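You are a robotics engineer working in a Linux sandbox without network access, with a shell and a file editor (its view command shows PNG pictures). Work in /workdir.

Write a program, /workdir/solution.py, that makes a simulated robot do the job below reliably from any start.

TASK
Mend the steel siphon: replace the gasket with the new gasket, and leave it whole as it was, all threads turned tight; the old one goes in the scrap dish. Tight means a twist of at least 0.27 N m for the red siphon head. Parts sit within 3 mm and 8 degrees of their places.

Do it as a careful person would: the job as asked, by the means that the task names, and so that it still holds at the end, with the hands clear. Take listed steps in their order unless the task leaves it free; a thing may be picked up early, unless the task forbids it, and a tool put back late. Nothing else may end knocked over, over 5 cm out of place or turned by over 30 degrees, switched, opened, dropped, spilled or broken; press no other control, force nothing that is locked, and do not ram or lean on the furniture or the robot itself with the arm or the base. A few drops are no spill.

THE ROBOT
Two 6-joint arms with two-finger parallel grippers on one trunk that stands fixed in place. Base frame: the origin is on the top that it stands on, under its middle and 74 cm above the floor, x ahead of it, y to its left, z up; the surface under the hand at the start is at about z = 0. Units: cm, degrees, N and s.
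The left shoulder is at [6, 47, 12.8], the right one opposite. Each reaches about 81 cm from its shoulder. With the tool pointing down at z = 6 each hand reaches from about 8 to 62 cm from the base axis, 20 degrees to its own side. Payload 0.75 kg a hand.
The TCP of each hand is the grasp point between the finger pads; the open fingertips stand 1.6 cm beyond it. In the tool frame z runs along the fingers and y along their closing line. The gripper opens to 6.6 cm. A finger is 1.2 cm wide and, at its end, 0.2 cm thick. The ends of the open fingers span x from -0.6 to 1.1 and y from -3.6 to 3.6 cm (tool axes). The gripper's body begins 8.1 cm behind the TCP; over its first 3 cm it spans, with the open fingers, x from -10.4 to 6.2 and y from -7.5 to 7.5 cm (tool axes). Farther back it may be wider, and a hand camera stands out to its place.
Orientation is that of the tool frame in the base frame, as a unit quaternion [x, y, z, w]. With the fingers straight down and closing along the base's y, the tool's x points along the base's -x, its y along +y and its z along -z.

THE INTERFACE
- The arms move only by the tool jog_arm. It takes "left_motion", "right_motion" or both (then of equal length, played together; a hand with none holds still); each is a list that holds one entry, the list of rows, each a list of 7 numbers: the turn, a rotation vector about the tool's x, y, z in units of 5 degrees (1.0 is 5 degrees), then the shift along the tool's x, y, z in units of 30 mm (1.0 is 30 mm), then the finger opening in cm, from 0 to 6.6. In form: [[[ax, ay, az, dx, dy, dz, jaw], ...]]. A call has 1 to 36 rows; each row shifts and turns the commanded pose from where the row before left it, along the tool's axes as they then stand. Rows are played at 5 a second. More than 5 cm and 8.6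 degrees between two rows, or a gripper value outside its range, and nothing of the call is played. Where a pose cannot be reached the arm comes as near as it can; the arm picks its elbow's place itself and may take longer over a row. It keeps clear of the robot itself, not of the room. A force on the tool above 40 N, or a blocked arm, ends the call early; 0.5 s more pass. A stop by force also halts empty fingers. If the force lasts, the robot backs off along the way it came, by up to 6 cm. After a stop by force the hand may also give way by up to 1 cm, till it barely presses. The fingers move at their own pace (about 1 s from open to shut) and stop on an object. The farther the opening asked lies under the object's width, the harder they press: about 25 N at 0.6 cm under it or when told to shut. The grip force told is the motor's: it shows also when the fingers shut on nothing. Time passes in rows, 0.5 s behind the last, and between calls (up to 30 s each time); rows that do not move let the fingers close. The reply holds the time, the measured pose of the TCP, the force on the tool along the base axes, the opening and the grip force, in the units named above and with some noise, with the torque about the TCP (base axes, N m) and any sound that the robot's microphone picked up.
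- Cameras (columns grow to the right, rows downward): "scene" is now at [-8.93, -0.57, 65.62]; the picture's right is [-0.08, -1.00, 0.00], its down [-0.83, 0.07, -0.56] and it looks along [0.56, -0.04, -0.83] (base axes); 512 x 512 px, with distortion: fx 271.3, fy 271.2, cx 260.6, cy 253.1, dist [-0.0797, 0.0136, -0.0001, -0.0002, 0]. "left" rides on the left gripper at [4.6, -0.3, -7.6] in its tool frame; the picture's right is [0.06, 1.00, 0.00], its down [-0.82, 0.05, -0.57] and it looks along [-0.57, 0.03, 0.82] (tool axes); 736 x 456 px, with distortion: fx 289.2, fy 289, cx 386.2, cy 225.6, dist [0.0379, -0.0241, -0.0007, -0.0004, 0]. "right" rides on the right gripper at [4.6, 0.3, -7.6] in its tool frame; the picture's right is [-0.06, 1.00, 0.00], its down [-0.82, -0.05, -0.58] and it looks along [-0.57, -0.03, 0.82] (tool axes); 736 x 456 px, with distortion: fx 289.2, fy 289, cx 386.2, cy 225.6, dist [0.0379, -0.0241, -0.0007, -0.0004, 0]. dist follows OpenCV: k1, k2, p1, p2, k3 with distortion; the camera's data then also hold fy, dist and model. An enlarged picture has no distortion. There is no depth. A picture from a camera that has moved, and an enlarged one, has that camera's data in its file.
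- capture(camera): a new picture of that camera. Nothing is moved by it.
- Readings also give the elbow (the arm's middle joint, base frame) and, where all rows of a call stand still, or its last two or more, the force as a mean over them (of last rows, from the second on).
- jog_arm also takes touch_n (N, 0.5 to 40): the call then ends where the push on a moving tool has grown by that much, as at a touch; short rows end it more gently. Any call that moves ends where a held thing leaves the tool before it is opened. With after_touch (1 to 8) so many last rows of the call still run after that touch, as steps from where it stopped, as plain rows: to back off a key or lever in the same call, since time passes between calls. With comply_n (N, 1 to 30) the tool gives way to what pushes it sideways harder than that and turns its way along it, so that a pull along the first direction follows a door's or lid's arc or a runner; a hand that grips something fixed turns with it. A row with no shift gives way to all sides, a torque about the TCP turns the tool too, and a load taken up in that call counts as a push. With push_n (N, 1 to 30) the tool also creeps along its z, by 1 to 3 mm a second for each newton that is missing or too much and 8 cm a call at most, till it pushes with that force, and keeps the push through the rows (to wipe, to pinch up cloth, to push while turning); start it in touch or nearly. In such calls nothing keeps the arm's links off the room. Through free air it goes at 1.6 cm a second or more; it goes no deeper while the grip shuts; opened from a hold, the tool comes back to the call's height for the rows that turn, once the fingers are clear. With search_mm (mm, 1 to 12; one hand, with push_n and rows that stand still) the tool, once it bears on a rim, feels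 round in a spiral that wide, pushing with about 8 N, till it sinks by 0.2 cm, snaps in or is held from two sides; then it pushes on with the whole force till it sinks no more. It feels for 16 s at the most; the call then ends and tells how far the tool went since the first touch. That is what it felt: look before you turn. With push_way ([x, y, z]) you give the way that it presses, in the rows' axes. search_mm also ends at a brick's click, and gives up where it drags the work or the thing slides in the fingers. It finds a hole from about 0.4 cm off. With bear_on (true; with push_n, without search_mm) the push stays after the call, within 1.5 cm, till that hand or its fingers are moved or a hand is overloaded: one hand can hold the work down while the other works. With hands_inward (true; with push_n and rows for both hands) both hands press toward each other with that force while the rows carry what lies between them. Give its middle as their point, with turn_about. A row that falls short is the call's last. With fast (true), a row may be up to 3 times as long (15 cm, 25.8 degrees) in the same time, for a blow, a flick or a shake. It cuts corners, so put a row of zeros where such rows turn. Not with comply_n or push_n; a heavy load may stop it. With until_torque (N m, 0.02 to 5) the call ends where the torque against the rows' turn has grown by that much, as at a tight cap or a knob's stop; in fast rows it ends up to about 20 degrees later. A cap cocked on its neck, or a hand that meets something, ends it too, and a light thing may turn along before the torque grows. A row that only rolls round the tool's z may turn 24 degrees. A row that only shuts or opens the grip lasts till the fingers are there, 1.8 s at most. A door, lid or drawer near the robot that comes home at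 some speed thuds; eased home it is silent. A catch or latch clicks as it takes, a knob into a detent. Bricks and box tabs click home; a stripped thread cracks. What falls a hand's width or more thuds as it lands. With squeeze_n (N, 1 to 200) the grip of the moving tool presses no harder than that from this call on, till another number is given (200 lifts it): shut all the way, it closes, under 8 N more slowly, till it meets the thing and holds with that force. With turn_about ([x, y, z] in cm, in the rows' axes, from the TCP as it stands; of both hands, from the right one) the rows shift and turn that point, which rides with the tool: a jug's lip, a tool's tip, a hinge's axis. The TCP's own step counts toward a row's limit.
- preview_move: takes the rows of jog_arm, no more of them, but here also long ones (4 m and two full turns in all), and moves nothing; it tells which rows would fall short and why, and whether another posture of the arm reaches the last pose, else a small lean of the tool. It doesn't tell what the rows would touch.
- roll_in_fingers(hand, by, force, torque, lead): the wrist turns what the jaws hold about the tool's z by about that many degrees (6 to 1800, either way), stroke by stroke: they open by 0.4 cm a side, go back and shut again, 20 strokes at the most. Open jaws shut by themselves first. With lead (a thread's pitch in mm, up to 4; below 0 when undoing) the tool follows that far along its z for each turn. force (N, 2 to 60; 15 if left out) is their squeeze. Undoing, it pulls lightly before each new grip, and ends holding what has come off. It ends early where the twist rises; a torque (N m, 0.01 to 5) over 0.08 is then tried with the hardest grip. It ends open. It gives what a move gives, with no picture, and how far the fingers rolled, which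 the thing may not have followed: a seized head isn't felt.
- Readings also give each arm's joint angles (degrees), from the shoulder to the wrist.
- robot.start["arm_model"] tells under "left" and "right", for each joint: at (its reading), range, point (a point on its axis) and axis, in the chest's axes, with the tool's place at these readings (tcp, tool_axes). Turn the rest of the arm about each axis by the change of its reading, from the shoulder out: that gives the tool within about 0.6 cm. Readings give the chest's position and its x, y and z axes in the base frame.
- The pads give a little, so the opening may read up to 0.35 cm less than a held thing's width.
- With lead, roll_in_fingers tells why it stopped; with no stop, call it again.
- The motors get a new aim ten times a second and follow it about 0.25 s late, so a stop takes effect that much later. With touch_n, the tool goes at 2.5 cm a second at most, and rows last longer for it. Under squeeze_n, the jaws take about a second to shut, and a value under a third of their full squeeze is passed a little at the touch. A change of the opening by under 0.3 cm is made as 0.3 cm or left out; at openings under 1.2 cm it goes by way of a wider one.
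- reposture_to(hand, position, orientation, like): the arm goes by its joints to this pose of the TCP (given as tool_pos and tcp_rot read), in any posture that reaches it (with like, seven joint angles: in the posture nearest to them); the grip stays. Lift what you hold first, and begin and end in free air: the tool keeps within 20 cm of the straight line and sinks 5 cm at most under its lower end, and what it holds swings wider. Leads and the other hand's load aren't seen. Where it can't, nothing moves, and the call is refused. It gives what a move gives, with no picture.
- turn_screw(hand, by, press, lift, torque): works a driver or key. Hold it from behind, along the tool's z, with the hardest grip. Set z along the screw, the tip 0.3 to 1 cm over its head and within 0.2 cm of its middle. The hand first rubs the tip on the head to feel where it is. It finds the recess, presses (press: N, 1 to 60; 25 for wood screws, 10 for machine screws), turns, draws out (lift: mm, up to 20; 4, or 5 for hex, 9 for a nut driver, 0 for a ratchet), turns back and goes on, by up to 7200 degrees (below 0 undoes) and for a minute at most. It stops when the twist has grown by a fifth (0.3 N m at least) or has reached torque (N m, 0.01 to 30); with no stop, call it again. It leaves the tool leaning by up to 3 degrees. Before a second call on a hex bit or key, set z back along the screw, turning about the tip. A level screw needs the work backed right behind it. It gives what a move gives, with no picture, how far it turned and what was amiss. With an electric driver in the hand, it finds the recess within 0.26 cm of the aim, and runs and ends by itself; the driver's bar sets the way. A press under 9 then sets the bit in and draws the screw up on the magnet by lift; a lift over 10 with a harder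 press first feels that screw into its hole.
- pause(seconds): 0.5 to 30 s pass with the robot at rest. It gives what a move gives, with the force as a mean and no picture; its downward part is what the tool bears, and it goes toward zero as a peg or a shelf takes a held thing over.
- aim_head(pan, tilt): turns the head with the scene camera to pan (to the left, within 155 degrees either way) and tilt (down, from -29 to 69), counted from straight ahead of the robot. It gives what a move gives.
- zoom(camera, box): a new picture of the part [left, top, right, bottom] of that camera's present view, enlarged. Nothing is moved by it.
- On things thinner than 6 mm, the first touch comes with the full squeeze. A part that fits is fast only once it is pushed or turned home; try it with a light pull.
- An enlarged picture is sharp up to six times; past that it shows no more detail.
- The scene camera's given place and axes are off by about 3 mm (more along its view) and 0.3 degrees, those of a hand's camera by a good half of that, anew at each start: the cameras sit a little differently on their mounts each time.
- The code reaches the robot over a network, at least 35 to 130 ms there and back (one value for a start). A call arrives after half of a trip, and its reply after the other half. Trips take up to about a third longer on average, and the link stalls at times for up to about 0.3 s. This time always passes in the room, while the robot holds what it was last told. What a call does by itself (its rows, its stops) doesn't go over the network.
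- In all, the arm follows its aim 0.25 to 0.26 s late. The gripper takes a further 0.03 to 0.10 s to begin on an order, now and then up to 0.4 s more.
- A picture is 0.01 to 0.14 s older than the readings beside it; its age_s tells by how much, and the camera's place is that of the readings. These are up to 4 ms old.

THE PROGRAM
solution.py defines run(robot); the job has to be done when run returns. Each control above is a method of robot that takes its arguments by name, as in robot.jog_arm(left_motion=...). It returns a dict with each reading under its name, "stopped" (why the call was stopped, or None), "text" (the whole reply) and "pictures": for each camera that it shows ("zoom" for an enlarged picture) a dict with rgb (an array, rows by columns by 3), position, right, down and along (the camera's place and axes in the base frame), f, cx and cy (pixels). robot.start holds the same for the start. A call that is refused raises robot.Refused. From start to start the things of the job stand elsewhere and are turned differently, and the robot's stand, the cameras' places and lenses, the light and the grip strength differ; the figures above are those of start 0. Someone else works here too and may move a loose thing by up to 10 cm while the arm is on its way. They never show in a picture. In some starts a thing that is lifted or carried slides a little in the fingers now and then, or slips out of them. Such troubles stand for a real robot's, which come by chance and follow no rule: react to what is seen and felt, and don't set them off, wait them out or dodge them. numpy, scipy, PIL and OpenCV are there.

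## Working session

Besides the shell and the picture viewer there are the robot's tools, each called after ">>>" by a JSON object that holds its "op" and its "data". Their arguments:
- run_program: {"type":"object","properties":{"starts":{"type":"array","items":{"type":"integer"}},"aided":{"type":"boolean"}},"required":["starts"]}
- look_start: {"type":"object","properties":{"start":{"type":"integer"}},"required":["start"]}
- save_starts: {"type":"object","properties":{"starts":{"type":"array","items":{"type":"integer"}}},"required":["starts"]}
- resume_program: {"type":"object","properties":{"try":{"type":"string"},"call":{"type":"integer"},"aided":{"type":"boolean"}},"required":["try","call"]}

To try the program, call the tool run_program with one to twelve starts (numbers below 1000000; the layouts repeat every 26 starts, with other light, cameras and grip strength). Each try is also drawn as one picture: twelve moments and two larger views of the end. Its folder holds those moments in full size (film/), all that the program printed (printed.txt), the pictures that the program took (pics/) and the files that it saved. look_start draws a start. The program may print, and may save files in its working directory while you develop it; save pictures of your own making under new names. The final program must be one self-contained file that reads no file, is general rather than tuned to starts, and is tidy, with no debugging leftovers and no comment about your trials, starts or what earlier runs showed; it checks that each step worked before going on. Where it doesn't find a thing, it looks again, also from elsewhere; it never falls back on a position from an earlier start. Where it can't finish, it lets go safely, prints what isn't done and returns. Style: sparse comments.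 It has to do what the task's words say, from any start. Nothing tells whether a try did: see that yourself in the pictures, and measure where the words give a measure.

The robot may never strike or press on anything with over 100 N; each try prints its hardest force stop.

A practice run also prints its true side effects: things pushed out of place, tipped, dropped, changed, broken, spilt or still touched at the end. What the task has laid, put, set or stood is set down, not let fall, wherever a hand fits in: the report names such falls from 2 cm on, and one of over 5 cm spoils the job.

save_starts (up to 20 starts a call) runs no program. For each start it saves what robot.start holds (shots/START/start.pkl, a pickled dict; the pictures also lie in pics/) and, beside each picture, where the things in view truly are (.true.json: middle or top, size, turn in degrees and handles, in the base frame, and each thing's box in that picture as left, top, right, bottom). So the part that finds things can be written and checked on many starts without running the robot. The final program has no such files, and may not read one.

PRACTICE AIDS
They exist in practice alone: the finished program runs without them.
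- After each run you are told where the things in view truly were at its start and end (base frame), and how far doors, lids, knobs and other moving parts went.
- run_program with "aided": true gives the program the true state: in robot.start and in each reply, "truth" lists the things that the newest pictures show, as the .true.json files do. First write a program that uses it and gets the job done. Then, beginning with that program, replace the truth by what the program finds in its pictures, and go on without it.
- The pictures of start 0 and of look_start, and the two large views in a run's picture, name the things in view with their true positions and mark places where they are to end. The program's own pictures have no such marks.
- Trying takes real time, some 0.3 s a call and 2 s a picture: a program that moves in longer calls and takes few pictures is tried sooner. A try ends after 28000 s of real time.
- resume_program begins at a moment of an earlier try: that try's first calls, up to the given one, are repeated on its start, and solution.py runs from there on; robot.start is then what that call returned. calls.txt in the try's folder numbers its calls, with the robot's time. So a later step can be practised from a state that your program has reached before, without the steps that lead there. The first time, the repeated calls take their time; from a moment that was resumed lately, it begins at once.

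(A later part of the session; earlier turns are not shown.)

```bash
cd /workdir && cat src/a_arm.py
```

```text
"""Replaces the gasket of a soda siphon.

The left hand unscrews the head and changes the gaskets while the right hand holds the dip tube with its valve and
spring. The motors' readings are some degrees off, so every grasp and fit is measured in pictures first.
"""
from contextlib import suppress
from copy import copy
from itertools import product

import cv2
import numpy as np
from scipy.spatial import ConvexHull, KDTree
from scipy.spatial.transform import Rotation

UP = np.array([0.0, 0.0, 1.0])
FLAT = np.array([1.0, 1.0, 0.0])
EYE = np.eye(3)
OPEN = 6.6
STIFFNESS = np.array([0.75, 3.5, 3.0, 0.7, 0.65, 0.4])  # N m per degree of each joint
MISREADING = np.array([0.6, 0.7, 0.8, 2.0, 2.0, 3.0])  # degrees that each joint's reading may be off


class Miss(Exception):
    """A step did not work."""


def norm(v):
    return float(np.linalg.norm(v))


def unit(v):
    return np.asarray(v, float) / norm(v)


def wrap(angle, period=360):
    return (angle + period / 2) % period - period / 2


def turn(degrees):
    return cv2.Rodrigues(np.radians(np.asarray(degrees, float)))[0]


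def turn_of(R):
    return np.degrees(Rotation.from_matrix(R).as_rotvec())


def heading(v):
    return float(np.degrees(np.arctan2(v[1], v[0])))


def toward(azimuth):
    return turn(UP * azimuth)[:, 0]


def tool_axes(azimuth, pitch=90, roll=0):
    """Fingers toward `azimuth` and `pitch` below level; with no roll the camera is underneath or behind."""
    return turn(UP * azimuth) @ turn([0, 90 + pitch, 0]) @ turn(UP * roll)


class Chain:
    """The kinematics of an arm's six joints."""

    def __init__(self, model, chest):
        self.live = [i for i, axis in enumerate(model['axis']) if norm(axis) > 0.5]
        self.home, self.limits, points, axes = (np.array(model[k], float)[self.live] for k in ('at', 'range', 'point', 'axis'))
        self.points = points + chest
        self.axes = axes / np.linalg.norm(axes, axis=1, keepdims=True)
        self.tcp = np.array(model['tcp'], float) + chest
        self.R = Rotation.from_matrix(np.array(model['tool_axes'], float).T).as_matrix()
        self.shoulder = self.points[1]
        self.upper, self.fore = norm(self.points[2] - self.points[1]), norm(self.points[4] - self.points[2])
        self.hand = norm(self.tcp - self.points[4])

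    def links(self, q):
        """The tool's pose, and a point and the direction of each joint's axis."""
        R, t, points, axes = EYE, np.zeros(3), [], []
        for point, axis, angle in zip(self.points, self.axes, q - self.home):
            points.append(R @ point + t)
            axes.append(R @ axis)
            R = R @ turn(axis * angle)
            t = points[-1] - R @ point
        return R @ self.tcp + t, R @ self.R, np.array(points), np.array(axes)

    def pose(self, q):
        return self.links(q)[:2]

    def solve(self, p, R, q):
        q = np.array(q, float)
        for _ in range(60):
            at, axes_now, points, axes = self.links(q)
            error = np.r_[p - at, 20 * np.radians(turn_of(R @ axes_now.T))]
            if norm(error) < 0.005:
                break
            J = np.vstack([np.cross(axes, at - points).T, 20 * axes.T])
            step = np.degrees(np.linalg.solve(J.T @ J + 0.5 * np.eye(6), J.T @ error))
            q = np.clip(q + step * min(1.0, 20 / max(np.abs(step).max(), 1e-9)), *self.limits.T)
        return q

    def posture(self, p, R, wrist=(0, 70)):
        """Joint angles for a pose, with the forearm's roll and the wrist's bend near `wrist`; None if out of reach."""
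        q = np.array([heading(p - self.shoulder) * np.sign(self.axes[0, 2]), 0, 100, *wrist, 0])
        _, axes_now, _, axes = self.links(q)
        q[5] = np.clip(heading(axes_now.T @ R[:, 0]) * np.sign(axes[5] @ axes_now[:, 2]), -170, 170)
        q = self.solve(p, R, q)
        at, axes_now = self.pose(q)
        room = min((q - self.limits[:, 0]).min(), (self.limits[:, 1] - q).min())
        return q if norm(at - p) + norm(turn_of(R @ axes_now.T)) < 0.2 and room > 5 else None


class Link:
    """Calls the robot and keeps its newest readings."""

    def __init__(self, robot):
        self.robot, self.state = robot, dict(robot.start)
        self.arms = [Arm(self, side) for side in ('left', 'right')]

    def call(self, control, **arguments):
        try:
            reply = getattr(self.robot, control)(**arguments)
        except self.robot.Refused as refusal:
            raise Miss(f'{control} was refused: {refusal}') from refusal
        self.state.update(reply)
        for arm in self.arms:
            if f'{arm.side}_tool_pos' in reply:
                arm.read()
        return reply

    def picture(self, camera, box=None):
        if box is None:
            return View(self.call('capture', camera=camera)['pictures'][camera])
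        return View(self.call('zoom', camera=camera, box=box)['pictures']['zoom'])


class Arm:
    """Moves one arm in true poses, making up for reading errors, sag and joint friction."""

    def __init__(self, link, side):
        self.link, self.side = link, side
        self.chain = Chain(link.state['arm_model'][side], np.array(link.state['chest position'], float))
        self.offsets, self.load, self.way, self.trim = np.zeros((4, 6))
        self.jaw = OPEN
        self.held, self.gauged_at = None, None
        self.read()
        self.command, self.aim = self.reading(), self.q
        self.mount = self.camera = View(link.state['pictures'][side]).seen_from(*self.command)

    def told(self, name):
        return np.array(self.link.state[f'{self.side}_{name}'], float)

    def reading(self):
        return self.told('tool_pos'), Rotation.from_quat(self.told('tcp_rot')).as_matrix()

    def read(self):
        self.q = self.chain.solve(*self.reading(), self.told('joint angles')[self.chain.live])

    @property
    def gap(self):
        return float(self.told('finger_gap'))

    @property
    def at(self):
        return self.pose(self.q)[0]

    @property
    def goal(self):
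        return self.pose(self.aim)

    def pose(self, q):
        return self.chain.pose(q + self.offsets)

    def frame(self, changes=()):
        return self.pose(self.q + (changes[self] if self in changes else 0))

    def adopt(self, change):
        self.offsets, self.gauged_at = self.offsets + change, self.q

    def doubt(self):
        """How far the offsets may be off; that grows with the way from where they were last measured."""
        if self.gauged_at is None:
            return MISREADING
        return MISREADING * min(0.15 + np.abs(self.q - self.gauged_at)[:5].max() / 100, 0.6)

    def bodies(self, q, gap):
        """The gripper and the links as they stand at the true joint angles q."""
        p, R, points, _ = self.chain.links(q)
        hand = fingers(gap, FINGER_BULK) + [(block, np.zeros(3), EYE) for block in GRIPPER]
        links = []
        for start, end in ((points[1], points[2]), (points[2], points[4])):
            along, across = unit(end - start), unit(np.cross(end - start, UP + 1e-6))
            links.append((LINK, start, np.column_stack([across, np.cross(along, across), along])))
        return [(shape, p + R @ place, R @ axes) for shape, place, axes in hand] + links[::-1]

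    def azimuth(self, p):
        return heading(p - self.chain.shoulder)

    def leaned(self, p, R):
        """R, leaning outward just enough for the arm to reach p."""
        chain = self.chain
        axis = unit(np.cross(p - chain.shoulder, UP))
        for angle in np.arange(0, 45, 0.5):
            tilted = turn(axis * angle) @ R
            if norm(p - chain.hand * tilted[:, 2] - chain.shoulder) < chain.upper + chain.fore - 1.2:
                break
        return tilted

    def raised(self, q, height):
        """The true joint angles that hold the tool at least that high over where q has it."""
        p, R = self.chain.pose(q)
        p = p + UP * max(height - p[2], 0)
        return self.chain.solve(p, self.leaned(p, R), q)

    def backed(self, q, distance):
        p, R = self.chain.pose(q)
        p = p - distance * R[:, 2]
        return self.chain.solve(p, self.leaned(p, R), q)

    def carrying(self, p, yaw):
        """The tool's pose that has the held thing at p as it would rest there, as nearly as the arm's reach allows."""
        R = self.held.resting(yaw) @ self.held.R.T
        R = self.leaned(p - R @ self.held.p, R)
        return p - R @ self.held.p, R

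    def lead(self, q):
        """How far the command has to lie beyond q."""
        p, _, points, axes = self.chain.links(q)
        sag = np.zeros(6)
        sag[1:3] = 0.0205 * np.cross(0.75 * points[4] + 0.25 * p - points[1:3], UP) @ axes[1]
        sag[3:5] = 0.011 * axes[3:5] @ np.cross(p - points[4], UP)
        friction = np.array([0.2, 0.15 + 0.5 * abs(sag[1]), 0.4, 0.2, 0.07, 0.12])
        return sag + friction * self.way + self.trim + self.load

    def play(self, poses, **options):
        rows = []
        for p, R in poses:
            p0, R0 = self.command
            w = turn_of(R0.T @ R)
            n = int(max(norm(p - p0) / 4.5, norm(w) / 8.2)) + 1
            for k in range(n):
                shift = (p - p0) @ R0 @ turn(w * k / n)
                rows.append([*map(float, w / n / 5), *map(float, shift / n / 3), float(self.jaw)])
            self.command = p, R
        for k in range(0, len(rows), 36):
            reply = self.link.call('jog_arm', **{f'{self.side}_motion': [rows[k:k + 36]]}, **options)
            trouble = reply['stopped'] or ('out of reach' in reply['text'] and 'it could not reach its aim')
            if trouble:
                self.aim, self.command = self.q, self.reading()
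                self.load[:] = 0
            if self.held and self.gap < self.held.width / 2:
                lost, self.held = self.held, None
                lost.on = lost.p = None
                raise Miss(f'the {lost.name} slipped out of the {self.side} hand')
            if trouble:
                raise Miss(f'the {self.side} arm stopped: {trouble}')

    def follow(self, path, start=None):
        last, poses = self.aim if start is None else start, []
        for q in path:
            self.way = np.clip(self.way + (q - last) / 0.06, -1, 1)
            poses.append(self.chain.pose(q + self.lead(q)))
            last = q
        self.aim = last
        self.play(poses)

    @staticmethod
    def eased(seconds):
        u = np.linspace(0, 1, int(seconds * 6.25) + 2)[1:]
        return u - 0.25 * np.sin(2 * np.pi * u) / (2 * np.pi)

    def line(self, p, R=None, speed=10.0, rest=0):
        p0, R0 = self.goal
        w = np.zeros(3) if R is None else turn_of(R @ R0.T)
        q, path = self.aim + self.offsets, []
        for s in self.eased(max(norm(p - p0) / speed, norm(w) / 35)):
            q = self.chain.solve(p0 + s * (p - p0), turn(s * w) @ R0, q)
            path.append(q - self.offsets)
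        self.follow(path + path[-1:] * rest)

    def back(self, distance, speed=8.0):
        self.line(*self.chain.pose(self.backed(self.aim + self.offsets, distance)), speed=speed)

    def step(self, shift, speed=10.0, rest=0):
        self.line(self.goal[0] + shift, speed=speed, rest=rest)

    def swing(self, q, speed=35.0):
        """Goes by the joints to the readings q."""
        self.follow([self.aim + s * (q - self.aim) for s in self.eased(np.abs(q - self.aim).max() / speed)])

    def rolled(self, degrees):
        """The aim with the last joint turned, anticlockwise as seen from behind the tool."""
        _, R, _, axes = self.chain.links(self.aim)
        return self.aim - np.eye(6)[5] * degrees * np.sign(axes[5] @ R[:, 2])

    def roll(self, degrees):
        self.swing(self.rolled(degrees), speed=48)

    def wiggle(self, degrees):
        self.follow([self.rolled(degrees * share) for share in (0.5, 1, 1, 0.5, 0, -0.5, -1, -1, -0.5, 0)])

    def stir(self, radius):
        """Goes round in a level spiral, out to that radius and back."""
        (p, R), u = self.goal, np.linspace(0, 1, 33)[1:]
        places = [p + radius * np.sin(np.pi * s) * toward(1080 * s) for s in u]
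        self.follow([self.chain.solve(place, R, self.aim + self.offsets) - self.offsets for place in places])

    def twist(self):
        """The torque that resists a clockwise roll."""
        return -float(self.told('moment') @ self.reading()[1][:, 2])

    def settle(self, tolerance=0.05):
        p, R = self.goal
        for corrections in range(4):
            q = self.q
            at, axes = self.pose(q)
            if norm(p - at) > (1.2 if corrections else 2.5):
                self.aim = q
                self.back(4)
                raise Miss(f'the {self.side} hand is held up')
            if norm(p - at) < tolerance and norm(turn_of(R @ axes.T)) < 8 * tolerance:
                break
            error = self.aim - q
            short = (np.abs(self.way) > 0.9) & (error * self.way > 0)
            self.trim = np.clip(0.9 * self.trim + 0.3 * error * short, -1, 1)
            self.follow([self.aim], start=q)

    def reposture(self, q):
        """Goes to the readings q in one move of the robot's own, which also sets its commanded pose anew."""
        self.way, self.trim, self.load = np.zeros((3, 6))
        p, R = self.chain.pose(q + self.lead(q))
        like = np.zeros(7)
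        like[self.chain.live] = q
        self.link.call('reposture_to', hand=self.side, position=p.tolist(),
                       orientation=Rotation.from_matrix(R).as_quat().tolist(), like=like.tolist())
        self.command, self.aim = (p, R), q
        if np.abs(self.q - q).max() > 15:
            self.aim = self.q
            raise Miss(f'the {self.side} arm did not reach its posture')

    def grip(self, jaw, squeeze=200):
        self.jaw = jaw
        self.play([self.command] * 2, squeeze_n=squeeze)

    def hold(self, thing):
        """Notes that a thing is now between the fingers, which have centred it."""
        (p, R), (origin, axes) = thing.frame(), self.frame()
        if thing.round:
            R = turn(UP * (heading(axes[:, 1]) - 90))
        thing.on, thing.p, thing.R = self, (p - origin) @ axes * [1, 0, 1], axes.T @ R
        self.held = thing

    def release(self, jaw=OPEN):
        self.held = None
        self.grip(jaw)

    def press(self, newtons):
        """Leans on the joints so that the tool pushes down with that force where it stands."""
        p, _, points, axes = self.chain.links(self.aim)
        self.load = np.cross(axes, p - points) @ (-UP * newtons) / 100 / STIFFNESS
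        self.follow([self.aim] * 2)

    def lag(self):
        return self.at[2] - self.goal[0][2]

    def lower(self, height):
        """Sinks in small steps until the held thing stands, as it should at about that height; tells whether it does."""
        least = self.lag()
        for _ in range(40):
            self.step(-0.2 * UP, speed=2)
            least, above = min(least, self.lag()), self.held.at[2] - height
            if self.lag() > least + (0.35 if above < 0.4 else 0.7):
                self.follow([self.q], start=self.q)
                return True
            if above < -1.5:
                break
        return False

    def look(self, box=None):
        """A picture of the hand's camera, placed in the tool's frame."""
        taken = self.link.picture(self.side, box)
        R = taken.R.T @ self.mount.R
        self.q = self.chain.solve(taken.p - R @ self.mount.p, R, self.q)
        view = taken.moved(self.camera.p, self.camera.R)
        view.arm, view.q, view.cover = self, self.q, (copy(view), fingers(self.gap, FINGER_BULK))
        return view

    def placed(self, view, change=0.0):
        return view.carried(*self.pose(view.q + change))

    def calibrate_camera(self):
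        """Finds how the camera sits on its mount from where it sees the fingertips."""
        view = self.link.picture(self.side).moved(self.mount.p, self.mount.R)
        tips = fingers(self.gap, FINGER_TIP) + fingers(self.gap, FINGER_ROOT)
        x, agreeing, wanted = fit(lambda x: [(view.shifted(x), tips)], [0.2] * 6, (24, 12, 6, 3))
        if agreeing.sum() < 0.6 * wanted.sum():
            raise Miss(f'the {self.side} camera does not show its fingertips clearly')
        self.camera = view.shifted(x)
```

```bash
cd /workdir && cat src/b_vis.py src/c_shapes.py
```

```text
# Weights of red, green and blue that make each material bright; at a border the earlier material is sought.
TINTS = {'brass': (0.5, 2.0, -2.5), 'white': (0, 0, 2.0), 'red': (1.5, -1.5, 0), 'black': (-0.5, -0.5, -0.5),
         'hole': (-0.7, -0.7, -0.7), 'wood': (2.5, 0, -2.5), 'blue': (-1.5, 0, 1.5), 'grey': (-0.6, -0.6, -0.6),
         'light': (0.33, 0.34, 0.33)}


def square(size):
    return np.ones((size, size), np.uint8)


class View:
    """A picture with its camera; the rows of R are right, down and along."""

    def __init__(self, picture):
        self.rgb = np.asarray(picture['rgb'])[..., :3]
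        self.p = np.array(picture['position'], float)
        self.R = Rotation.from_matrix(np.array([picture[k] for k in ('right', 'down', 'along')], float)).as_matrix()
        self.f = np.array([picture['f'], picture.get('fy', picture['f'])], float)
        self.c = np.array([picture['cx'], picture['cy']], float) - 0.5
        self.dist = np.array(picture.get('dist', np.zeros(5)), float)
        self.size = np.array(self.rgb.shape[1::-1])
        self.smooth = cv2.GaussianBlur(self.rgb.astype(np.float32), (0, 0), 0.8)
        few = self.smooth[::4, ::4].reshape(-1, 3)
        self.level = max(float(np.percentile(few.max(1), 85)), 40.0)
        self.table = np.median(few[few.max(1) > 0.7 * few.max(1).mean()], axis=0) + 1
        self.channels, self.arm, self.q, self.cover = {}, None, None, None

    def moved(self, p, R):
        view = copy(self)
        view.p, view.R = p, R
        return view

    def shifted(self, x):
        return self.moved(self.p + x[:3], self.R @ turn(x[3:6]).T)

    def seen_from(self, p, R):
        return self.moved((self.p - p) @ R, self.R @ R)

    def carried(self, p, R):
        return self.moved(p + R @ self.p, self.R @ R.T)

    def project(self, points):
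        c = (np.asarray(points, float) - self.p) @ self.R.T
        z = np.maximum(c[..., 2], 1e-3)
        x, y = c[..., 0] / z, c[..., 1] / z
        k1, k2, p1, p2, k3 = self.dist
        r2 = np.minimum(x * x + y * y, 3.0)
        g = 1 + r2 * (k1 + r2 * (k2 + r2 * k3))
        u = x * g + 2 * p1 * x * y + p2 * (r2 + 2 * x * x)
        v = y * g + p1 * (r2 + 2 * y * y) + 2 * p2 * x * y
        return np.stack([u, v], -1) * self.f + self.c

    def rays(self, uv):
        K = np.array([[self.f[0], 0, self.c[0]], [0, self.f[1], self.c[1]], [0, 0, 1]])
        flat = cv2.undistortPoints(np.asarray(uv, float).reshape(-1, 1, 2), K, self.dist).reshape(-1, 2)
        d = np.column_stack([flat, np.ones(len(flat))]) @ self.R
        return d / np.linalg.norm(d, axis=1, keepdims=True)

    def box(self, point, radius):
        """The part of the picture to enlarge for a look at what lies within `radius` of a point."""
        half = self.size * np.clip(radius * self.f[1] / norm(point - self.p) / self.size[1], 1 / 12, 0.5)
        middle = np.clip(self.project(point), half, self.size - half)
        return [int(round(c)) for c in (*(middle - half), *(middle + half))]

    def channel(self, stuff):
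        if stuff not in self.channels:
            self.channels[stuff] = self.smooth @ np.array(TINTS[stuff], np.float32) / self.level
        return self.channels[stuff]

    def sample(self, stuff, uv):
        flat = np.asarray(uv, np.float32).reshape(-1, uv.shape[-2], 2)
        values = cv2.remap(self.channel(stuff), flat[..., 0], flat[..., 1], cv2.INTER_LINEAR, borderMode=cv2.BORDER_REPLICATE)
        return values.reshape(uv.shape[:-1])

    def shows(self, uv):
        """Which pixels lie in the picture and are not covered by the camera's own fingers."""
        inside = np.all((uv >= 3) & (uv <= self.size - 4), axis=-1)
        if self.cover and inside.any():
            inside[inside] = stuff_at(*self.cover, uv[inside])[0] == ''
        return inside

    def mask(self, stuff):
        r, g, b = np.moveaxis(self.smooth / self.table, 2, 0)
        if stuff == 'hole':
            # A grey gasket looks like its own shadow, but for its dark bore.
            ring = cv2.morphologyEx(g, cv2.MORPH_CLOSE, square(int(1.6 * self.f[0] / self.p[2]) | 1))
            return (g < 0.66 * ring) & (ring > 0.15) & (ring < 0.75)
        return {'red': (g < 0.52 * r) & (r > 0.2),
                'blue': (b > 1.4 * r) & (b > 0.25),
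                'wood': (b < 0.78 * r) & (g > 0.6 * r) & (g < 0.93 * r) & (r > 0.35),
                'black': np.maximum(r, b) < 0.33}[stuff]

    def blobs(self, stuff, height, least, most):
        """The middles of the patches of a colour whose area (in square cm) fits a thing at that height."""
        mask = cv2.morphologyEx(self.mask(stuff).astype(np.uint8), cv2.MORPH_CLOSE, square(3))
        if stuff != 'hole':
            mask = cv2.morphologyEx(mask, cv2.MORPH_OPEN, square(3))
        _, _, stats, middles = cv2.connectedComponentsWithStats(mask)
        found = []
        for pixels, d in zip(stats[1:, 4], self.rays(middles)[1:]):
            far = (height - self.p[2]) / min(d[2], -1e-6)
            if 0 < far < 130 and least < pixels * (d @ self.R[2]) ** 3 * far ** 2 / self.f.prod() < most:
                found.append(self.p + far * d)
        return found


class Lathe:
    """A turned shape: (radius, height, material of the piece that starts there), bottom to top."""

    def __init__(self, *profile):
        self.rz = np.array([p[:2] for p in profile], float)
        self.stuff = [p[2] for p in profile[:-1]]
        self.middle = UP * self.rz[:, 1].mean()

    def points(self, s):
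        i = s[:, 0].astype(int)
        r, z = (self.rz[i] + s[:, 1:2] * (self.rz[i + 1] - self.rz[i])).T
        return np.column_stack([r * np.cos(s[:, 2]), r * np.sin(s[:, 2]), z])

    def surface(self):
        return self.points(np.array([(i, t, a) for i, (start, end) in enumerate(zip(self.rz, self.rz[1:]))
                                     for t in np.arange(0, 1, 2 / norm(end - start))
                                     for a in np.arange(0, 6.2, 1.5 / max(start[0], end[0], 1))]))

    def borders(self, eye, step):
        """Places (piece, fraction, angle) on rims and flanks, and a neighbour of each along its line."""
        places, beside = [], []
        distance, bearing = max(np.hypot(*eye[:2]), 1e-6), np.arctan2(eye[1], eye[0])
        for i, ((r0, z0), (r1, z1)) in enumerate(zip(self.rz, self.rz[1:])):
            if r0 > 0:
                a = np.linspace(0, 2 * np.pi, int(np.clip(2 * np.pi * r0 / step, 16, 90)), endpoint=False)
                places.append(np.column_stack([0 * a + i, 0 * a, a]))
                beside.append(places[-1] + [0, 0, 0.01])
            cosine = (r0 - (r1 - r0) / (z1 - z0) * (z0 - eye[2])) / distance if z1 != z0 else 1
            if abs(cosine) < 1:
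                n = int(np.clip(np.hypot(r1 - r0, z1 - z0) / step, 1, 40))
                t = (np.arange(n) + 0.5) / n
                for side in (-1, 1):
                    places.append(np.column_stack([0 * t + i, t, 0 * t + bearing + side * np.arccos(cosine)]))
                    beside.append(places[-1] + [0, 0.01, 0])
        return np.vstack(places), np.vstack(beside)

    def cast(self, o, d):
        """The distance to the first hit of each ray, and the piece that it hits."""
        best, piece = np.full(len(d), np.inf), np.zeros(len(d), int)
        with np.errstate(all='ignore'):
            for i, ((r0, z0), (r1, z1)) in enumerate(zip(self.rz, self.rz[1:])):
                if z1 == z0:
                    t = (z0 - o[2]) / d[:, 2]
                    r = np.hypot(o[0] + t * d[:, 0], o[1] + t * d[:, 1])
                    hits = [(t, (r - r0) * (r - r1) <= 0)]
                else:
                    k = (r1 - r0) / (z1 - z0)
                    r = r0 + k * (o[2] - z0)
                    a = d[:, 0] ** 2 + d[:, 1] ** 2 - (k * d[:, 2]) ** 2
                    b = d[:, :2] @ o[:2] - k * r * d[:, 2]
                    root = np.sqrt(b * b - a * (o[:2] @ o[:2] - r * r))
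                    hits = [(t, (o[2] + t * d[:, 2] - z0) * (o[2] + t * d[:, 2] - z1) <= 0)
                            for t in ((-b - root) / a, (-b + root) / a)]
                for t, within in hits:
                    nearer = within & (t > 0) & (t < best)
                    best[nearer], piece[nearer] = t[nearer], i
        return best, piece


class Hull:
    """A convex shape of one material around the corners of some blocks (xs, ys, zs)."""

    def __init__(self, stuff, *blocks, hollow=False):
        self.hollow = hollow
        self.corners = np.array([(x, y, z) for xs, ys, zs in blocks for x in xs for y in ys for z in zs], float)
        self.stuff, self.hull, self.middle = [stuff], ConvexHull(self.corners), self.corners.mean(0)

    def points(self, s):
        a, b = self.corners[s[:, 0].astype(int)], self.corners[s[:, 2].astype(int)]
        return a + s[:, 1:2] * (b - a)

    def edges(self, between, step):
        """Places (corner, fraction, corner) along the edges between a face and those of its neighbours that are marked."""
        places = []
        for i, k in zip(*np.nonzero(between)):
            a, b = np.delete(self.hull.simplices[i], k)
            n = int(np.clip(norm(self.corners[a] - self.corners[b]) / step, 1, 20))
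            places += [(a, t, b) for t in (np.arange(n) + 0.5) / n]
        return np.array(places).reshape(-1, 3)

    def surface(self):
        normals = self.hull.equations[:, :3] @ [1, 2.3, 4.9]
        return np.vstack([self.corners, self.points(self.edges(normals[:, None] > normals[self.hull.neighbors] + 1e-6, 1.5))])

    def distance(self, points):
        """At most the distance from the nearest of the points."""
        return (points @ self.hull.equations[:, :3].T + self.hull.equations[:, 3]).max(1).min()

    def borders(self, eye, step):
        """Places on the silhouette, and a neighbour of each along its line."""
        facing = self.hull.equations @ np.append(eye, 1) > 0
        places = self.edges(facing[:, None] & ~facing[self.hull.neighbors], step)
        return places, places + [0, 0.01, 0]

    def cast(self, o, d):
        slope = d @ self.hull.equations[:, :3].T
        with np.errstate(all='ignore'):
            t = -(self.hull.equations @ np.append(o, 1)) / slope
        near, far = np.where(slope < 0, t, -np.inf).max(1), np.where(slope >= 0, t, np.inf).min(1)
        return np.where((near > 0) & (near <= far), far if self.hollow else near, np.inf), np.zeros(len(d), int)


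def stuff_at(view, bodies, uv):
    """The material that each pixel should show, and how far off it is. A body is (shape, place, axes)."""
    d = view.rays(uv)
    stuff, best = np.full(len(d), '', object), np.full(len(d), np.inf)
    for shape, p, axes in bodies:
        back = np.linalg.inv(axes)
        t, piece = shape.cast(back @ (view.p - p), d @ back.T)
        nearer = t < best
        stuff[nearer], best[nearer] = np.array(shape.stuff, object)[piece[nearer]], t[nearer]
    return stuff, best


class Outline:
    """The borders between materials that a view should show of some bodies, and where it does show them."""

    def __init__(self, view, bodies):
        found = []
        for k, (shape, p, axes) in enumerate(bodies):
            if set(shape.stuff) == {'vague'}:
                continue
            eye = np.linalg.solve(axes, view.p - p)
            places, beside = shape.borders(eye, 7 * norm(eye - shape.middle) / view.f[0])
            local = shape.points(places)
            world = local @ axes.T + p
            uv = view.project(world)
            keep = view.shows(uv) & ((world - view.p) @ view.R[2] > 1)
            if not keep.any():
                continue
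            local, world, uv = local[keep], world[keep], uv[keep]
            n = (view.project(shape.points(beside[keep]) @ axes.T + p) - uv)[:, ::-1] * [1, -1]
            n /= np.linalg.norm(n, axis=1, keepdims=True) + 1e-12
            (a, far_a), (b, far_b) = stuff_at(view, bodies, uv - 0.25 * n), stuff_at(view, bodies, uv + 0.25 * n)
            in_front = np.minimum(far_a, far_b) > np.linalg.norm(world - view.p, axis=1) - 0.6
            for i in np.nonzero((a != b) & (a != 'vague') & (b != 'vague') & in_front)[0]:
                stuff = next((s for s in TINTS if s in (a[i], b[i])), None)
                if stuff:
                    found.append((k, local[i], uv[i], n[i] if a[i] == stuff else -n[i], stuff, '' in (a[i], b[i])))
        nothing = np.zeros(0, int), np.zeros((0, 3)), np.zeros((0, 2)), np.zeros((0, 2)), (), ()
        self.body, self.local, self.uv, self.normal, self.stuff, self.outer = map(np.array, zip(*found) if found else nothing)
        self.view, self.wanted = view, self.body

    def keep(self, which):
        for name in ('body', 'local', 'uv', 'normal', 'stuff', 'outer'):
            setattr(self, name, getattr(self, name)[which])
        return self

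    def brightness(self, uv):
        """Samples each border's own channel at its row of pixels."""
        values = np.zeros(uv.shape[:2])
        for stuff in set(self.stuff):
            values[self.stuff == stuff] = self.view.sample(stuff, uv[self.stuff == stuff])
        return values

    def contrast(self, inside, outside):
        """Grey may be lighter than what lies behind it, or darker."""
        return np.where((self.stuff == 'grey')[:, None], abs(inside - outside), inside - outside)

    def best_shift(self, reach):
        """The shift in the picture that lays the whole outline on the strongest edges, and their strength."""
        step = max(reach / 20, 1.0)
        shifts = np.mgrid[-20:21, -20:21].reshape(2, -1).T * step
        uv, across = self.uv[:, None] + shifts, (1.5 + step) * self.normal[:, None]
        drop = np.clip(self.contrast(self.brightness(uv - across), self.brightness(uv + across)), -0.1, 0.3).mean(0)
        best = np.argmax(drop * (1 - 0.15 * (shifts ** 2).sum(1) / (20 * step) ** 2))
        return shifts[best], drop[best]

    def seek(self, reach):
        """Moves each border to the nearest strong edge across it, and drops those that have none."""
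        if not len(self.body):
            return self
        t = np.arange(-reach - 2, reach + 2.01, 0.5)
        lines = self.uv[:, None] + t[:, None] * self.normal[:, None]
        along = self.normal[:, None, ::-1] * [1, -1]
        level = sum(self.brightness(lines + k * along) for k in (-1.5, 0, 1.5)) / 3
        drop, t = self.contrast(level[:, :-4], level[:, 4:]), t[3:-3]
        peak = (drop[:, 1:-1] >= drop[:, :-2]) & (drop[:, 1:-1] >= drop[:, 2:])
        j = np.argmax(np.where(peak, np.minimum(drop[:, 1:-1], 0.3), 0) * np.exp(-0.5 * (t / reach) ** 2), axis=1)
        i = np.arange(len(j))
        before, top, after = drop[i, j], drop[i, j + 1], drop[i, j + 2]
        fine = 0.25 * np.clip((before - after) / np.minimum(before - 2 * top + after, -1e-6), -1, 1)
        self.uv = self.uv + self.normal * (t[j] + fine)[:, None]
        dark_beyond = self.view.sample('light', self.uv + 2.5 * self.normal) < 0.25
        behind_robot = self.outer & ~np.isin(self.stuff, ('black', 'grey')) & dark_beyond
        self.wanted = self.body[~behind_robot]
        return self.keep((top > 0.06) & peak[i, j] & ~behind_robot & self.view.shows(self.uv))

    def world(self, bodies):
        points = np.zeros_like(self.local)
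        for k, (_, p, axes) in enumerate(bodies):
            points[self.body == k] = self.local[self.body == k] @ axes.T + p
        return points

    def errors(self, view, bodies):
        return ((view.project(self.world(bodies)) - self.uv) * self.normal).sum(1)


def likeliest(errors, x, spread, noise, outlier):
    """Robust least squares; `spread` is how far each number is expected to lie from zero."""
    free = np.nonzero(spread)[0]
    x = x.copy()
    for _ in range(3):
        r = errors(x)
        J = np.column_stack([(errors(x + d) - r) / 1e-3 for d in 1e-3 * np.diag(spread)[free]])
        w = 1 / (noise ** 2 * (1 + (r / outlier) ** 2))
        curvature, slope = J.T @ (w[:, None] * J) + np.eye(len(free)), J.T @ (w * r) + x[free] / spread[free]
        x[free] -= spread[free] * np.linalg.solve(curvature, slope)
    return x


def rough_fit(model, spread, groups, reach):
    """A first x, from sliding each group of bodies over each picture by up to `reach` cm."""
    x, marks = np.zeros(len(spread)), []
    for k, (view, bodies) in enumerate(model(x)):
        whole = Outline(view, bodies)
        for group in groups:
            outline = copy(whole).keep(np.isin(whole.body, group))
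            if len(outline.uv) >= 8:
                middle = outline.world(bodies).mean(0)
                shift, strength = outline.best_shift(reach * view.f[0] / norm(middle - view.p))
                if strength > 0.08:
                    marks.append((k, outline, view.project(middle) + shift))

    def errors(x):
        scenes = model(x)
        return np.concatenate([scenes[k][0].project(o.world(scenes[k][1]).mean(0)) - uv for k, o, uv in marks])

    for outlier in (30, 10, 4) if marks else ():
        x = likeliest(errors, x, spread, 2.0, outlier)
    return x


def fit(model, spread, reaches=(12, 8, 5, 3), x=None):
    """Fits x so that the outlines of model(x) = [(view, bodies), ...] lie on the pictures' edges.

    Gives x and, for each body, how many places of its outline agree and how many were looked for.
    """
    spread = np.asarray(spread, float)
    x = np.zeros(len(spread)) if x is None else x
    outlines = []

    def errors(x):
        return np.concatenate([o.errors(*scene) for o, scene in zip(outlines, model(x))])

    for reach in reaches:
        outlines = [Outline(*scene).seek(reach) for scene in model(x)]
        x = likeliest(errors, x, spread, max(0.9, reach / 4), max(0.6, reach / 5))
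    agreeing = np.concatenate([o.body for o in outlines])[np.abs(errors(x)) < 1.5]
    wanted, count = np.concatenate([o.wanted for o in outlines]), max(len(bodies) for _, bodies in model(x))
    return x, np.bincount(agreeing, minlength=count), np.bincount(wanted, minlength=count)


def gasket_shape(stuff):
    return Lathe((0, 0, stuff), (1.08, 0, stuff), (1.25, 0.7, stuff), (1.85, 0.7, stuff), (1.85, 1.6, stuff),
                 (0.66, 1.6, 'hole'), (0.55, 1.45, 'hole'), (0.55, 0.1, 'hole'), (0, 0.1))


BOTTLE = [Lathe((0, 0, 'black'), (5.5, 0, 'black'), (5.5, 1.33, 'black'), (5.22, 1.5, 'steel'), (5.22, 12.3, 'steel'),
                (4.9, 13.6, 'steel'), (4.0, 14.8, 'steel'), (2.6, 16.0, 'steel'), (1.85, 16.6, 'steel'),
                (1.85, 18.5, 'steel'), (1.3, 18.5, 'black'), (1.3, 15, 'black'), (0, 15))]
HEAD = [Lathe((2.1, 0, 'vague'), (2.6, 0, 'red'), (2.6, 3.0, 'red'), (1.8, 4.4, 'red'), (1.8, 7.0, 'red'),
              (1.4, 7.4, 'red'), (0, 7.4)),
        Hull('grey', ([1.17], [-0.7, 0.7], [7.0, 7.55]), ([5.94], [-0.7, 0.7], [5.9, 6.22])),
        Hull('steel', ([-1.7, -4.6], [-0.52, 0.52], [5.07, 5.43]), ([-1.7, -4.6], [-0.2, 0.2], [4.78, 5.72])),
        Hull('vague', ([-4.6], [-0.6, 0.6], [4.5, 5.9]), ([-5.8], [-0.6, 0.6], [5.6]), ([-7.1], [-0.6, 0.6], [3, 4.4]))]
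TUBE = [Lathe((0, -15, 'white'), (0.5, -15, 'white'), (0.5, 0, 'white'), (1.8, 0, 'white'), (1.8, 0.9, 'white'),
              (1.02, 0.9, 'brass'), (1.02, 2.2, 'brass'), (0.75, 2.2, 'vague'), (0.8, 4.4, 'vague'), (0, 4.4))]
STAND = [Lathe((0, 0, 'wood'), (4.45, 0, 'wood'), (4.45, 1.2, 'wood'), (1.5, 1.2, 'wood'), (1.5, 7.5, 'wood'), (0, 7.5))]
DISH = [Hull('blue', ([-6.5, 6.5], [-4.1, 4.1], [2.5]), ([-5.6, 5.6], [-5, 5], [2.5]),
             ([-6.25, 6.25], [-3.85, 3.85], [0]), ([-5.35, 5.35], [-4.75, 4.75], [0]), hollow=True)]
MAST = [Lathe((0, 0, 'vague'), (5.1, 0, 'vague'), (5.1, 5.5, 'vague'), (4.2, 6, 'vague'), (3.5, 10.5, 'vague'), (0, 10.5)),
        Hull('vague', ([-2.5, 2.3], [-2, 2], [9]), ([-18, -8], [-2.2, 2.2], [33])),
        Hull('vague', ([-30, -16], [-2.5, 2.5], [33]), ([-24, -11], [-2.5, 2.5], [60]))]
ARM_BASE = Lathe((0, 0, 'vague'), (11, 0, 'vague'), (11, 2.5, 'vague'), (6.5, 2.5, 'vague'), (6.5, 18, 'vague'), (0, 18))

# A finger in the tool's frame, with its pad at y = 0, and the blocks of the gripper's body.
FINGER_TIP = Hull('black', ([-0.18, 0.80], [0, 0.2], [1.67]), ([-0.80, 1.84], [0, 0.65], [-2]))
FINGER_ROOT = Hull('vague', ([-1.0, 2.05], [-0.1, 0.95], [-1.7]), ([-2, 4], [-0.1, 5], [-6]))
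FINGER_BULK = Hull('vague', ([-0.35, 0.95], [-0.12, 0.4], [1.85]), ([-0.95, 2.1], [-0.12, 1.2], [-2]),
                   ([-2.8, 3.2], [-0.12, 3.2], [-5]), ([-3, 3], [-0.12, 4.2], [-7.4]))
GRIPPER = [Hull('vague', ([-2.8, 2.8], [-7.5, 7.5], [-10.7, -8.1])), Hull('vague', ([0, 6.2], [-1.5, 1.5], [-9.6, -7.3])),
           Hull('vague', ([-11.3, -3], [-2.3, 2.3], [-14.6, -10.7])), Hull('vague', ([-3.3, 3.3], [-3.3, 3.3], [-23, -10.7]))]
LINK = Hull('vague', ([-3.2, 3.2], [-3.2, 3.2], [0, 32]))

RIM, SEAT, FLANGE, HEAD_TIGHT, HEAD_LOOSE = 18.5, 17.8, 19.4, 17.27, 18.17  # heights on the bottle
LABEL = 100  # degrees of the bottle's girth
DISH_FLOOR = 0.4
TIPPED = 101  # degrees from upright of a head that lies on its side
PITCH, THREAD = 0.3, 1080  # cm a turn, and degrees from tight to free


def fingers(gap, shape):
    return [(shape, np.array([0, side * gap / 2, 0]), np.diag([1.0, side, 1.0])) for side in (-1, 1)]


def surface(bodies):
    """Points on the surfaces of some bodies."""
    return np.vstack([shape.surface() @ axes.T + p for shape, p, axes in bodies])


class Thing:
    """A thing with its pose on the table, on another thing or in a hand."""

    def __init__(self, name, shapes, patch=None, yaws=(0,), width=0.0):
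        self.name, self.shapes, self.patch, self.yaws, self.width = name, shapes, patch, yaws, width
        self.on, self.p, self.R, self.squash = None, None, EYE, EYE
        self.tip = 0  # degrees from upright at which it rests, and is carried
        self.round = len(yaws) == 1

    def frame(self, changes=()):
        """Its pose in the base frame, with `changes` made to it and to what carries it."""
        p, R = self.p, self.R
        if self in changes:
            p, R = p + changes[self][:3], turn(changes[self][3:]) @ R
        if self.on is None:
            return p, R
        origin, axes = self.on.frame(changes)
        return origin + axes @ p, axes @ R

    def adopt(self, change):
        self.p, self.R = self.p + change[:3], turn(change[3:]) @ self.R

    def bodies(self, changes=()):
        p, R = self.frame(changes)
        return [(shape, p, R @ self.squash) for shape in self.shapes]

    def put(self, on, p, yaw=0.0, tip=0):
        self.on, self.p, self.tip, self.squash = on, np.array(p, float), tip, EYE
        self.R = self.resting(yaw)

    def lay(self, p, yaw, tip):
        """Has the head lie on its side with its middle over p."""
        self.put(None, p, yaw, tip)
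        self.p += UP * 2.45 - 3.5 * self.R[:, 2]

    def resting(self, yaw):
        return turn(UP * yaw) @ turn([self.tip, 0, 0])

    def play(self, distance):
        """How far its place and turn on the table may be off, in cm and degrees."""
        rocking = (0.2, 8, 8) if self.tip else (0, 0, 0)
        return distance, distance, *rocking, 0 if self.round else 15 * distance

    @property
    def at(self):
        return self.frame()[0]

    @property
    def yaw(self):
        return heading(self.frame()[1][:, 0])
```

```bash
cd /workdir && cat dev/mock.py dev/mocks.sh dev/record.py dev/debug.py dev/harness.py
```

```text
"""Kinematic mock with an ideal 'vision', to exercise the Python paths: python3 dev/mock.py start [fail probability] [seed]"""
import sys,pickle,os,random,json
import numpy as np
start=int(sys.argv[1]); PF=float(sys.argv[2]) if len(sys.argv)>2 else 0; random.seed(int(sys.argv[3]) if len(sys.argv)>3 else 0)
text=open('/workdir/solution.py').read()
cut=text.index('import time as _time') if 'import time as _time' in text else len(text)
ns={}; exec(compile(text[:cut],'solution.py','exec'),ns); globals().update({k:v for k,v in ns.items() if k[0]!='_'})
os.makedirs('/tmp/mock',exist_ok=True); os.chdir('/tmp/mock')
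S=pickle.load(open(f'/workdir/shots/{start}/start.pkl','rb'))
J={}
_init=Job.__init__
def init(self,r): _init(self,r); J['j']=self
Job.__init__=init
Arm.lead=lambda s,q: np.zeros(6)
Arm.calibrate_camera=lambda s: None
real_match=World.match; phase={'real':True}
def match(self,views,things,sought,spreads,reach,*a):
    if phase['real']: return real_match(self,views,things,sought,spreads,reach,*a)
    for t in sought: assert t in things,t.name
    for t in things: t.bodies({o:np.zeros(6) for o in spreads})
    return {o:np.zeros(6) for o in spreads},(0.2 if random.random()<PF else 0.9)
World.match=match
_map=World.map_table
def mp(self,v): _map(self,v); phase['real']=False
World.map_table=mp
def label(self): return 180.0
World.label_heading=label
def empty(s):
    if s.old.on is s.bottle or s.new.on is s.bottle: return random.random()<PF
    return random.random()<0.5
World.neck_empty=empty
World.align_scene=lambda s: None
World.bottle_lifted=lambda s: random.random()<PF
_blobs=View.blobs
View.blobs=lambda s,*a: _blobs(s,*a) if phase['real'] else [J['j'].dish.p+9*(random.random()<PF)]
_spot=World.spot
def spot(self,thing,view,*a):
    if phase['real']: return _spot(self,thing,view,*a)
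    if thing.p is None:
        if J.setdefault(thing.name,random.random()<0.5): return False
        thing.put(None,[14+random.random()*3,-3 if thing is self.old else 20,0])
    return random.random()>(0.5 if thing.on else PF)
World.spot=spot
class Rb:
    class Refused(Exception): pass
    start=S; clock=0; n=0
    def __init__(s):
        s.ch={a:Chain(S['arm_model'][a],np.array(S['chest position'],float)) for a in ('left','right')}
        s.cmd={a:(np.array(S[a+'_tool_pos'],float),Rotation.from_quat(S[a+'_tcp_rot']).as_matrix()) for a in s.ch}
        s.q={a:s.ch[a].solve(*s.cmd[a],np.array(S[a+'_joint angles'])[s.ch[a].live]) for a in s.ch}
        s.gap={a:6.6 for a in s.ch}; s.cam={a:View(S['pictures'][a]).seen_from(*s.cmd[a]) for a in s.ch}
    def reply(s,stopped=None):
        r={'stopped':stopped,'text':'','clock':s.clock}; j=J['j']
        for a,c in s.ch.items():
            p,R=c.pose(s.q[a]); q=np.zeros(7); q[c.live]=s.q[a]
            tw=0.15+max(0,(30-j.undone)*0.014) if j.mark is not None else 0
            r.update({a+'_tool_pos':p,a+'_tcp_rot':Rotation.from_matrix(R).as_quat(),a+'_joint angles':q,a+'_finger_gap':s.gap[a],a+'_moment':[0,0,tw],a+'_gripper_force':0,a+'_ft_force':[0,0,0]})
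        return r
    def jog_arm(s,left_motion=None,right_motion=None,**k):
        a='left' if left_motion else 'right'; rows=(left_motion or right_motion)[0]; j=J['j']; arm=j.left if a=='left' else j.right
        assert 1<=len(rows)<=36; s.clock+=0.2*len(rows)+0.6; s.n+=1
        for r in rows:
            lim=3 if k.get('fast') else 1
            assert norm(r[:3])*5<=8.6*lim and norm(r[3:6])*3<=5*lim and 0<=r[6]<=6.6,r
            p,R=s.cmd[a]; p,R=s.cmd[a]=p+R@np.array(r[3:6])*3,R@turn(np.array(r[:3])*5)
            if arm.held and arm.load.any() and arm.held is j.old: p=p+UP
            if arm.held:
                floor=arm.held.rest_z if hasattr(arm.held,'rest_z') else 0
                if arm.held is j.tube: floor=FLANGE
                p=p+UP*max(0,floor-(p+R@arm.held.p)[2])
            s.q[a]=s.ch[a].solve(p,R,s.q[a])
            if norm(s.ch[a].pose(s.q[a])[0]-p)>0.5: print('UNREACHED',a,p)
            if r[6]>0: s.gap[a]=r[6]
            elif s.gap[a]>0.5 and not arm.held and s.prev.get(a,1)>0:
                t=min(j.known(),key=lambda t: norm(t.at+UP*(4 if t is j.head else 1)-p)+99*(t.width==0)); s.gap[a]=t.width if random.random()>PF else 0
            s.prev[a]=r[6]
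        if arm.held and random.random()<PF/float(os.environ.get('SL',10)): s.gap[a]=0; return s.reply('left the tool')
        if random.random()<PF/30: s.cmd[a]=s.ch[a].pose(s.q[a]); return s.reply('force')
        return s.reply()
    prev={}
    def reposture_to(s,hand,position,orientation,like):
        s.cmd[hand]=np.array(position),Rotation.from_quat(orientation).as_matrix(); s.q[hand]=s.ch[hand].solve(*s.cmd[hand],np.array(like)[s.ch[hand].live]); s.clock+=2
        return s.reply()
    def aim_head(s,**k): return s.reply()
    def pause(s,**k): return s.reply()
    def capture(s,camera,box=None):
        d=dict(S['pictures'][camera])
        if camera!='scene':
            v=s.cam[camera].carried(*s.ch[camera].pose(s.q[camera])); d.update(position=v.p,right=v.R[0],down=v.R[1],along=v.R[2])
        if box is not None: assert 0<=box[0]<box[2]<=d['rgb'].shape[1] and 0<=box[1]<box[3]<=d['rgb'].shape[0],box
        return {'pictures':{camera:d,'zoom':d}}
    zoom=capture
if cut<len(text): exec(compile('\n'*text[:cut].count('\n')+text[cut:],'solution.py','exec'),ns)
r=Rb(); ns['run'](r); print('clock',round(r.clock),'jogs',r.n,[a.held and a.held.name for a in J['j'].arms])
cd /workdir; export OMP_NUM_THREADS=1
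for s in 0 3 5; do python3 dev/mock.py $s 2>&1 | tail -2 | cut -c1-200 & done; wait; for k in 1 2 3 4; do python3 dev/mock.py $k ${1:-0.1} $k 2>&1 | tail -2 | cut -c1-200 & done; wait


_GAUGES = []
_picture0, _gauge0 = Link.picture, World.gauge


def _pic(self, *a):
    v = _picture0(self, *a)
    v.n = self.robot.count() - 1
    return v


def _rec(self, views, sought, *a, **k):
    nm = lambda o: None if o is None else getattr(o, 'name', None) or o.side
    r = dict(n=self.link.robot.count(), args=(a, k), sought={t.name: s for t, s in sought.items()},
             views=[(v.n, v.p, v.R, v.q, nm(v.arm), v.arm and v.arm.gap) for v in views],
             things={t.name: (nm(t.on), t.p, t.R, t.squash) for t in self.things},
             arms=[(x.offsets, x.q, x.gauged_at, nm(x.held), x.aim, x.camera.p, x.camera.R) for x in self.arms],
             state={k: v for k, v in self.link.state.items() if k not in ('pictures', 'text')}, ok=False)
    _GAUGES.append(r)
    _gauge0(self, views, sought, *a, **k)
    r.update(ok=True, after={t.name: t.frame() for t in self.known()})


Link.picture, World.gauge = _pic, _rec


import time as _time, builtins as _b
_out = open('debug.txt', 'w')
_say = lambda *a, **k: _b.print(*a, **k, file=_out, flush=True)


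def print(*a):
    _say(*a)
    _b.print(*a)


np.set_printoptions(precision=2, suppress=True, linewidth=250)
_N = lambda w: len(w.link.robot.log)
_gauge, _plan, _shut, _turn = World.gauge, World.plan, Job.shut, Job.turn_head
_match = World.match
_last = {}
_f = lambda c: '[' + ' '.join(f'{x:.2f}'.replace('0.', '.', int(abs(x) < 0.995)) if abs(x) > 0.005 else '0' for x in c) + ']'


def _m(self, *a):
    r = _match(self, *a)
    _last['n'] = _last.get('n', 0) + 1
    if r[1] > _last.get('r', (0, -1))[1]:
        _last['r'] = r
    return r


def _g(self, views, sought, *a, **k):
    ok = 'FAIL'
    _last.clear()
    try:
        _gauge(self, views, sought, *a, **k)
        ok = ''
    finally:
        ch, ag = _last['r']
        nm = lambda o: getattr(o, 'name', getattr(o, 'side', 'scene')).split()[0]
        _say(_N(self), 'gauge' + '*' * (_last['n'] > 1) + ok, round(float(ag), 2), *[nm(o) + _f(c) for o, c in ch.items() if o in sought or o in self.arms or o is self.bottle])
        ims = []
        for v in views:
            placed = v.arm.placed(v) if v.arm else v.shifted(ch[v])
            bodies = [b for t in self.known() for b in t.bodies()] + [b for arm in self.arms if arm is not v.arm for b in arm.bodies(arm.q + arm.offsets, arm.gap)]
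            im = np.ascontiguousarray(v.rgb).copy()
            for u in Outline(placed, bodies).uv:
                cv2.circle(im, (int(round(u[0] * 16)), int(round(u[1] * 16))), 14, (0, 255, 0), -1, shift=4)
            ims.append(cv2.resize(im, None, fx=456 / im.shape[0], fy=456 / im.shape[0]))
        cv2.imwrite(f'g{_N(self):04d}{ok}.jpg', np.hstack(ims)[..., ::-1])


def _p(self, arm, poses, *a, **k):
    t = _time.process_time()
    try:
        q = _plan(self, arm, poses, *a, **k)
    except Miss:
        _say(_N(self), 'noplan', arm.side, poses[0][0])
        raise
    if len(poses) > 1:
        _say(_N(self), 'plan', arm.side, arm.chain.pose(q)[0], q.round(), 'tilt', round(np.degrees(np.arccos(-arm.chain.pose(q)[1][2, 2] * .999999))), f'{_time.process_time() - t:.1f}s')
    return q


def _s(arm, thing, *a):
    e = arm.at - arm.goal[0]
    _shut(arm, thing, *a)
    _say(len(arm.link.robot.log), 'shut', thing.name, arm.gap, arm.told('gripper_force'), 'err', _f(e), _f(arm.at - arm.goal[0]))


def _t(self, d):
    _turn(self, d)
    a = self.left
    if abs(d) > 66 or d > 0:
        _say(_N(self), 'turn', round(d), 'undone', round(self.undone), 'M', a.told('moment')[2], 'err', _f(a.at - a.goal[0]), a.gap)
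    else:
        _say(f'{self.undone:.0f}:{a.twist():.2f}', end=' ')


_label, _steps = World.label_heading, Job.steps


def _l(self):
    h = _label(self)
    _say(f'label {h:.0f}', end=' ')
    return h


def _st(self):
    def wrapped(name, f):
        def g():
            _say(_N(self), 'STEP', name, round(self.link.state['clock']), _time.strftime('%H:%M:%S'))
            f()
        return name, g
    return [wrapped(*s) for s in _steps(self)]


_gh = Job.gauge_head


def _h(self, way):
    r = _gh(self, way)
    _say(f'undone {self.undone:.0f}', end=' ')
    return r


Job.gauge_head = _h
_wig = Arm.wiggle


def _w(self, d):
    _wig(self, d)
    _say(f'w[{self.told("ft_force")[2]:.0f} {self.lag():.2f}]', end=' ')


Arm.wiggle = _w
World.label_heading, Job.steps = _l, _st


World.match, World.gauge, World.plan, Job.shut, Job.turn_head = _m, _g, _p, staticmethod(_s), _t
_grip = Arm.grip


def _gr(self, jaw, squeeze=200):
    _grip(self, jaw, squeeze)
    if squeeze < 100:
        _say(f'g[{self.gap:.2f} z{self.at[2]:.2f}]', end=' ')


Arm.grip = _gr
_ne = World.neck_empty


def _n(self):
    r = _ne(self)
    _say(_N(self), 'neck empty', r)
    return r


World.neck_empty = _n


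import pickle as _pickle
_run = run


class _Dev:
    def __init__(self, robot):
        self.robot, self.Refused, self.log, self.old = robot, robot.Refused, [], []
        self.start = robot.start
        if RESUME:
            self.start, old = _pickle.load(open(f'/workdir/runs/{RESUME[0]}/log.pkl', 'rb'))
            self.old = old[:RESUME[1]]

    def count(self):
        return len(self.log)

    def __getattr__(self, name):
        def call(**kw):
            n = len(self.log)
            if n < len(self.old):
                assert self.old[n][0] == name, (n, self.old[n][0], name)
                r = self.old[n][2]
                if n == len(self.old) - 1:
                    print('---- live from here')
            else:
                try:
                    r = getattr(self.robot, name)(**kw)
                except self.Refused as e:
                    r = e.args[0]
            self.log.append((name, kw, r))
            if isinstance(r, str):
                raise self.Refused(r)
            return r
        return call


def run(robot):
    d = _Dev(robot)
    try:
        _run(d)
    finally:
        _pickle.dump(_GAUGES, open('gauges.pkl', 'wb'))
        _pickle.dump((d.start, d.log), open('log.pkl', 'wb'))
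```

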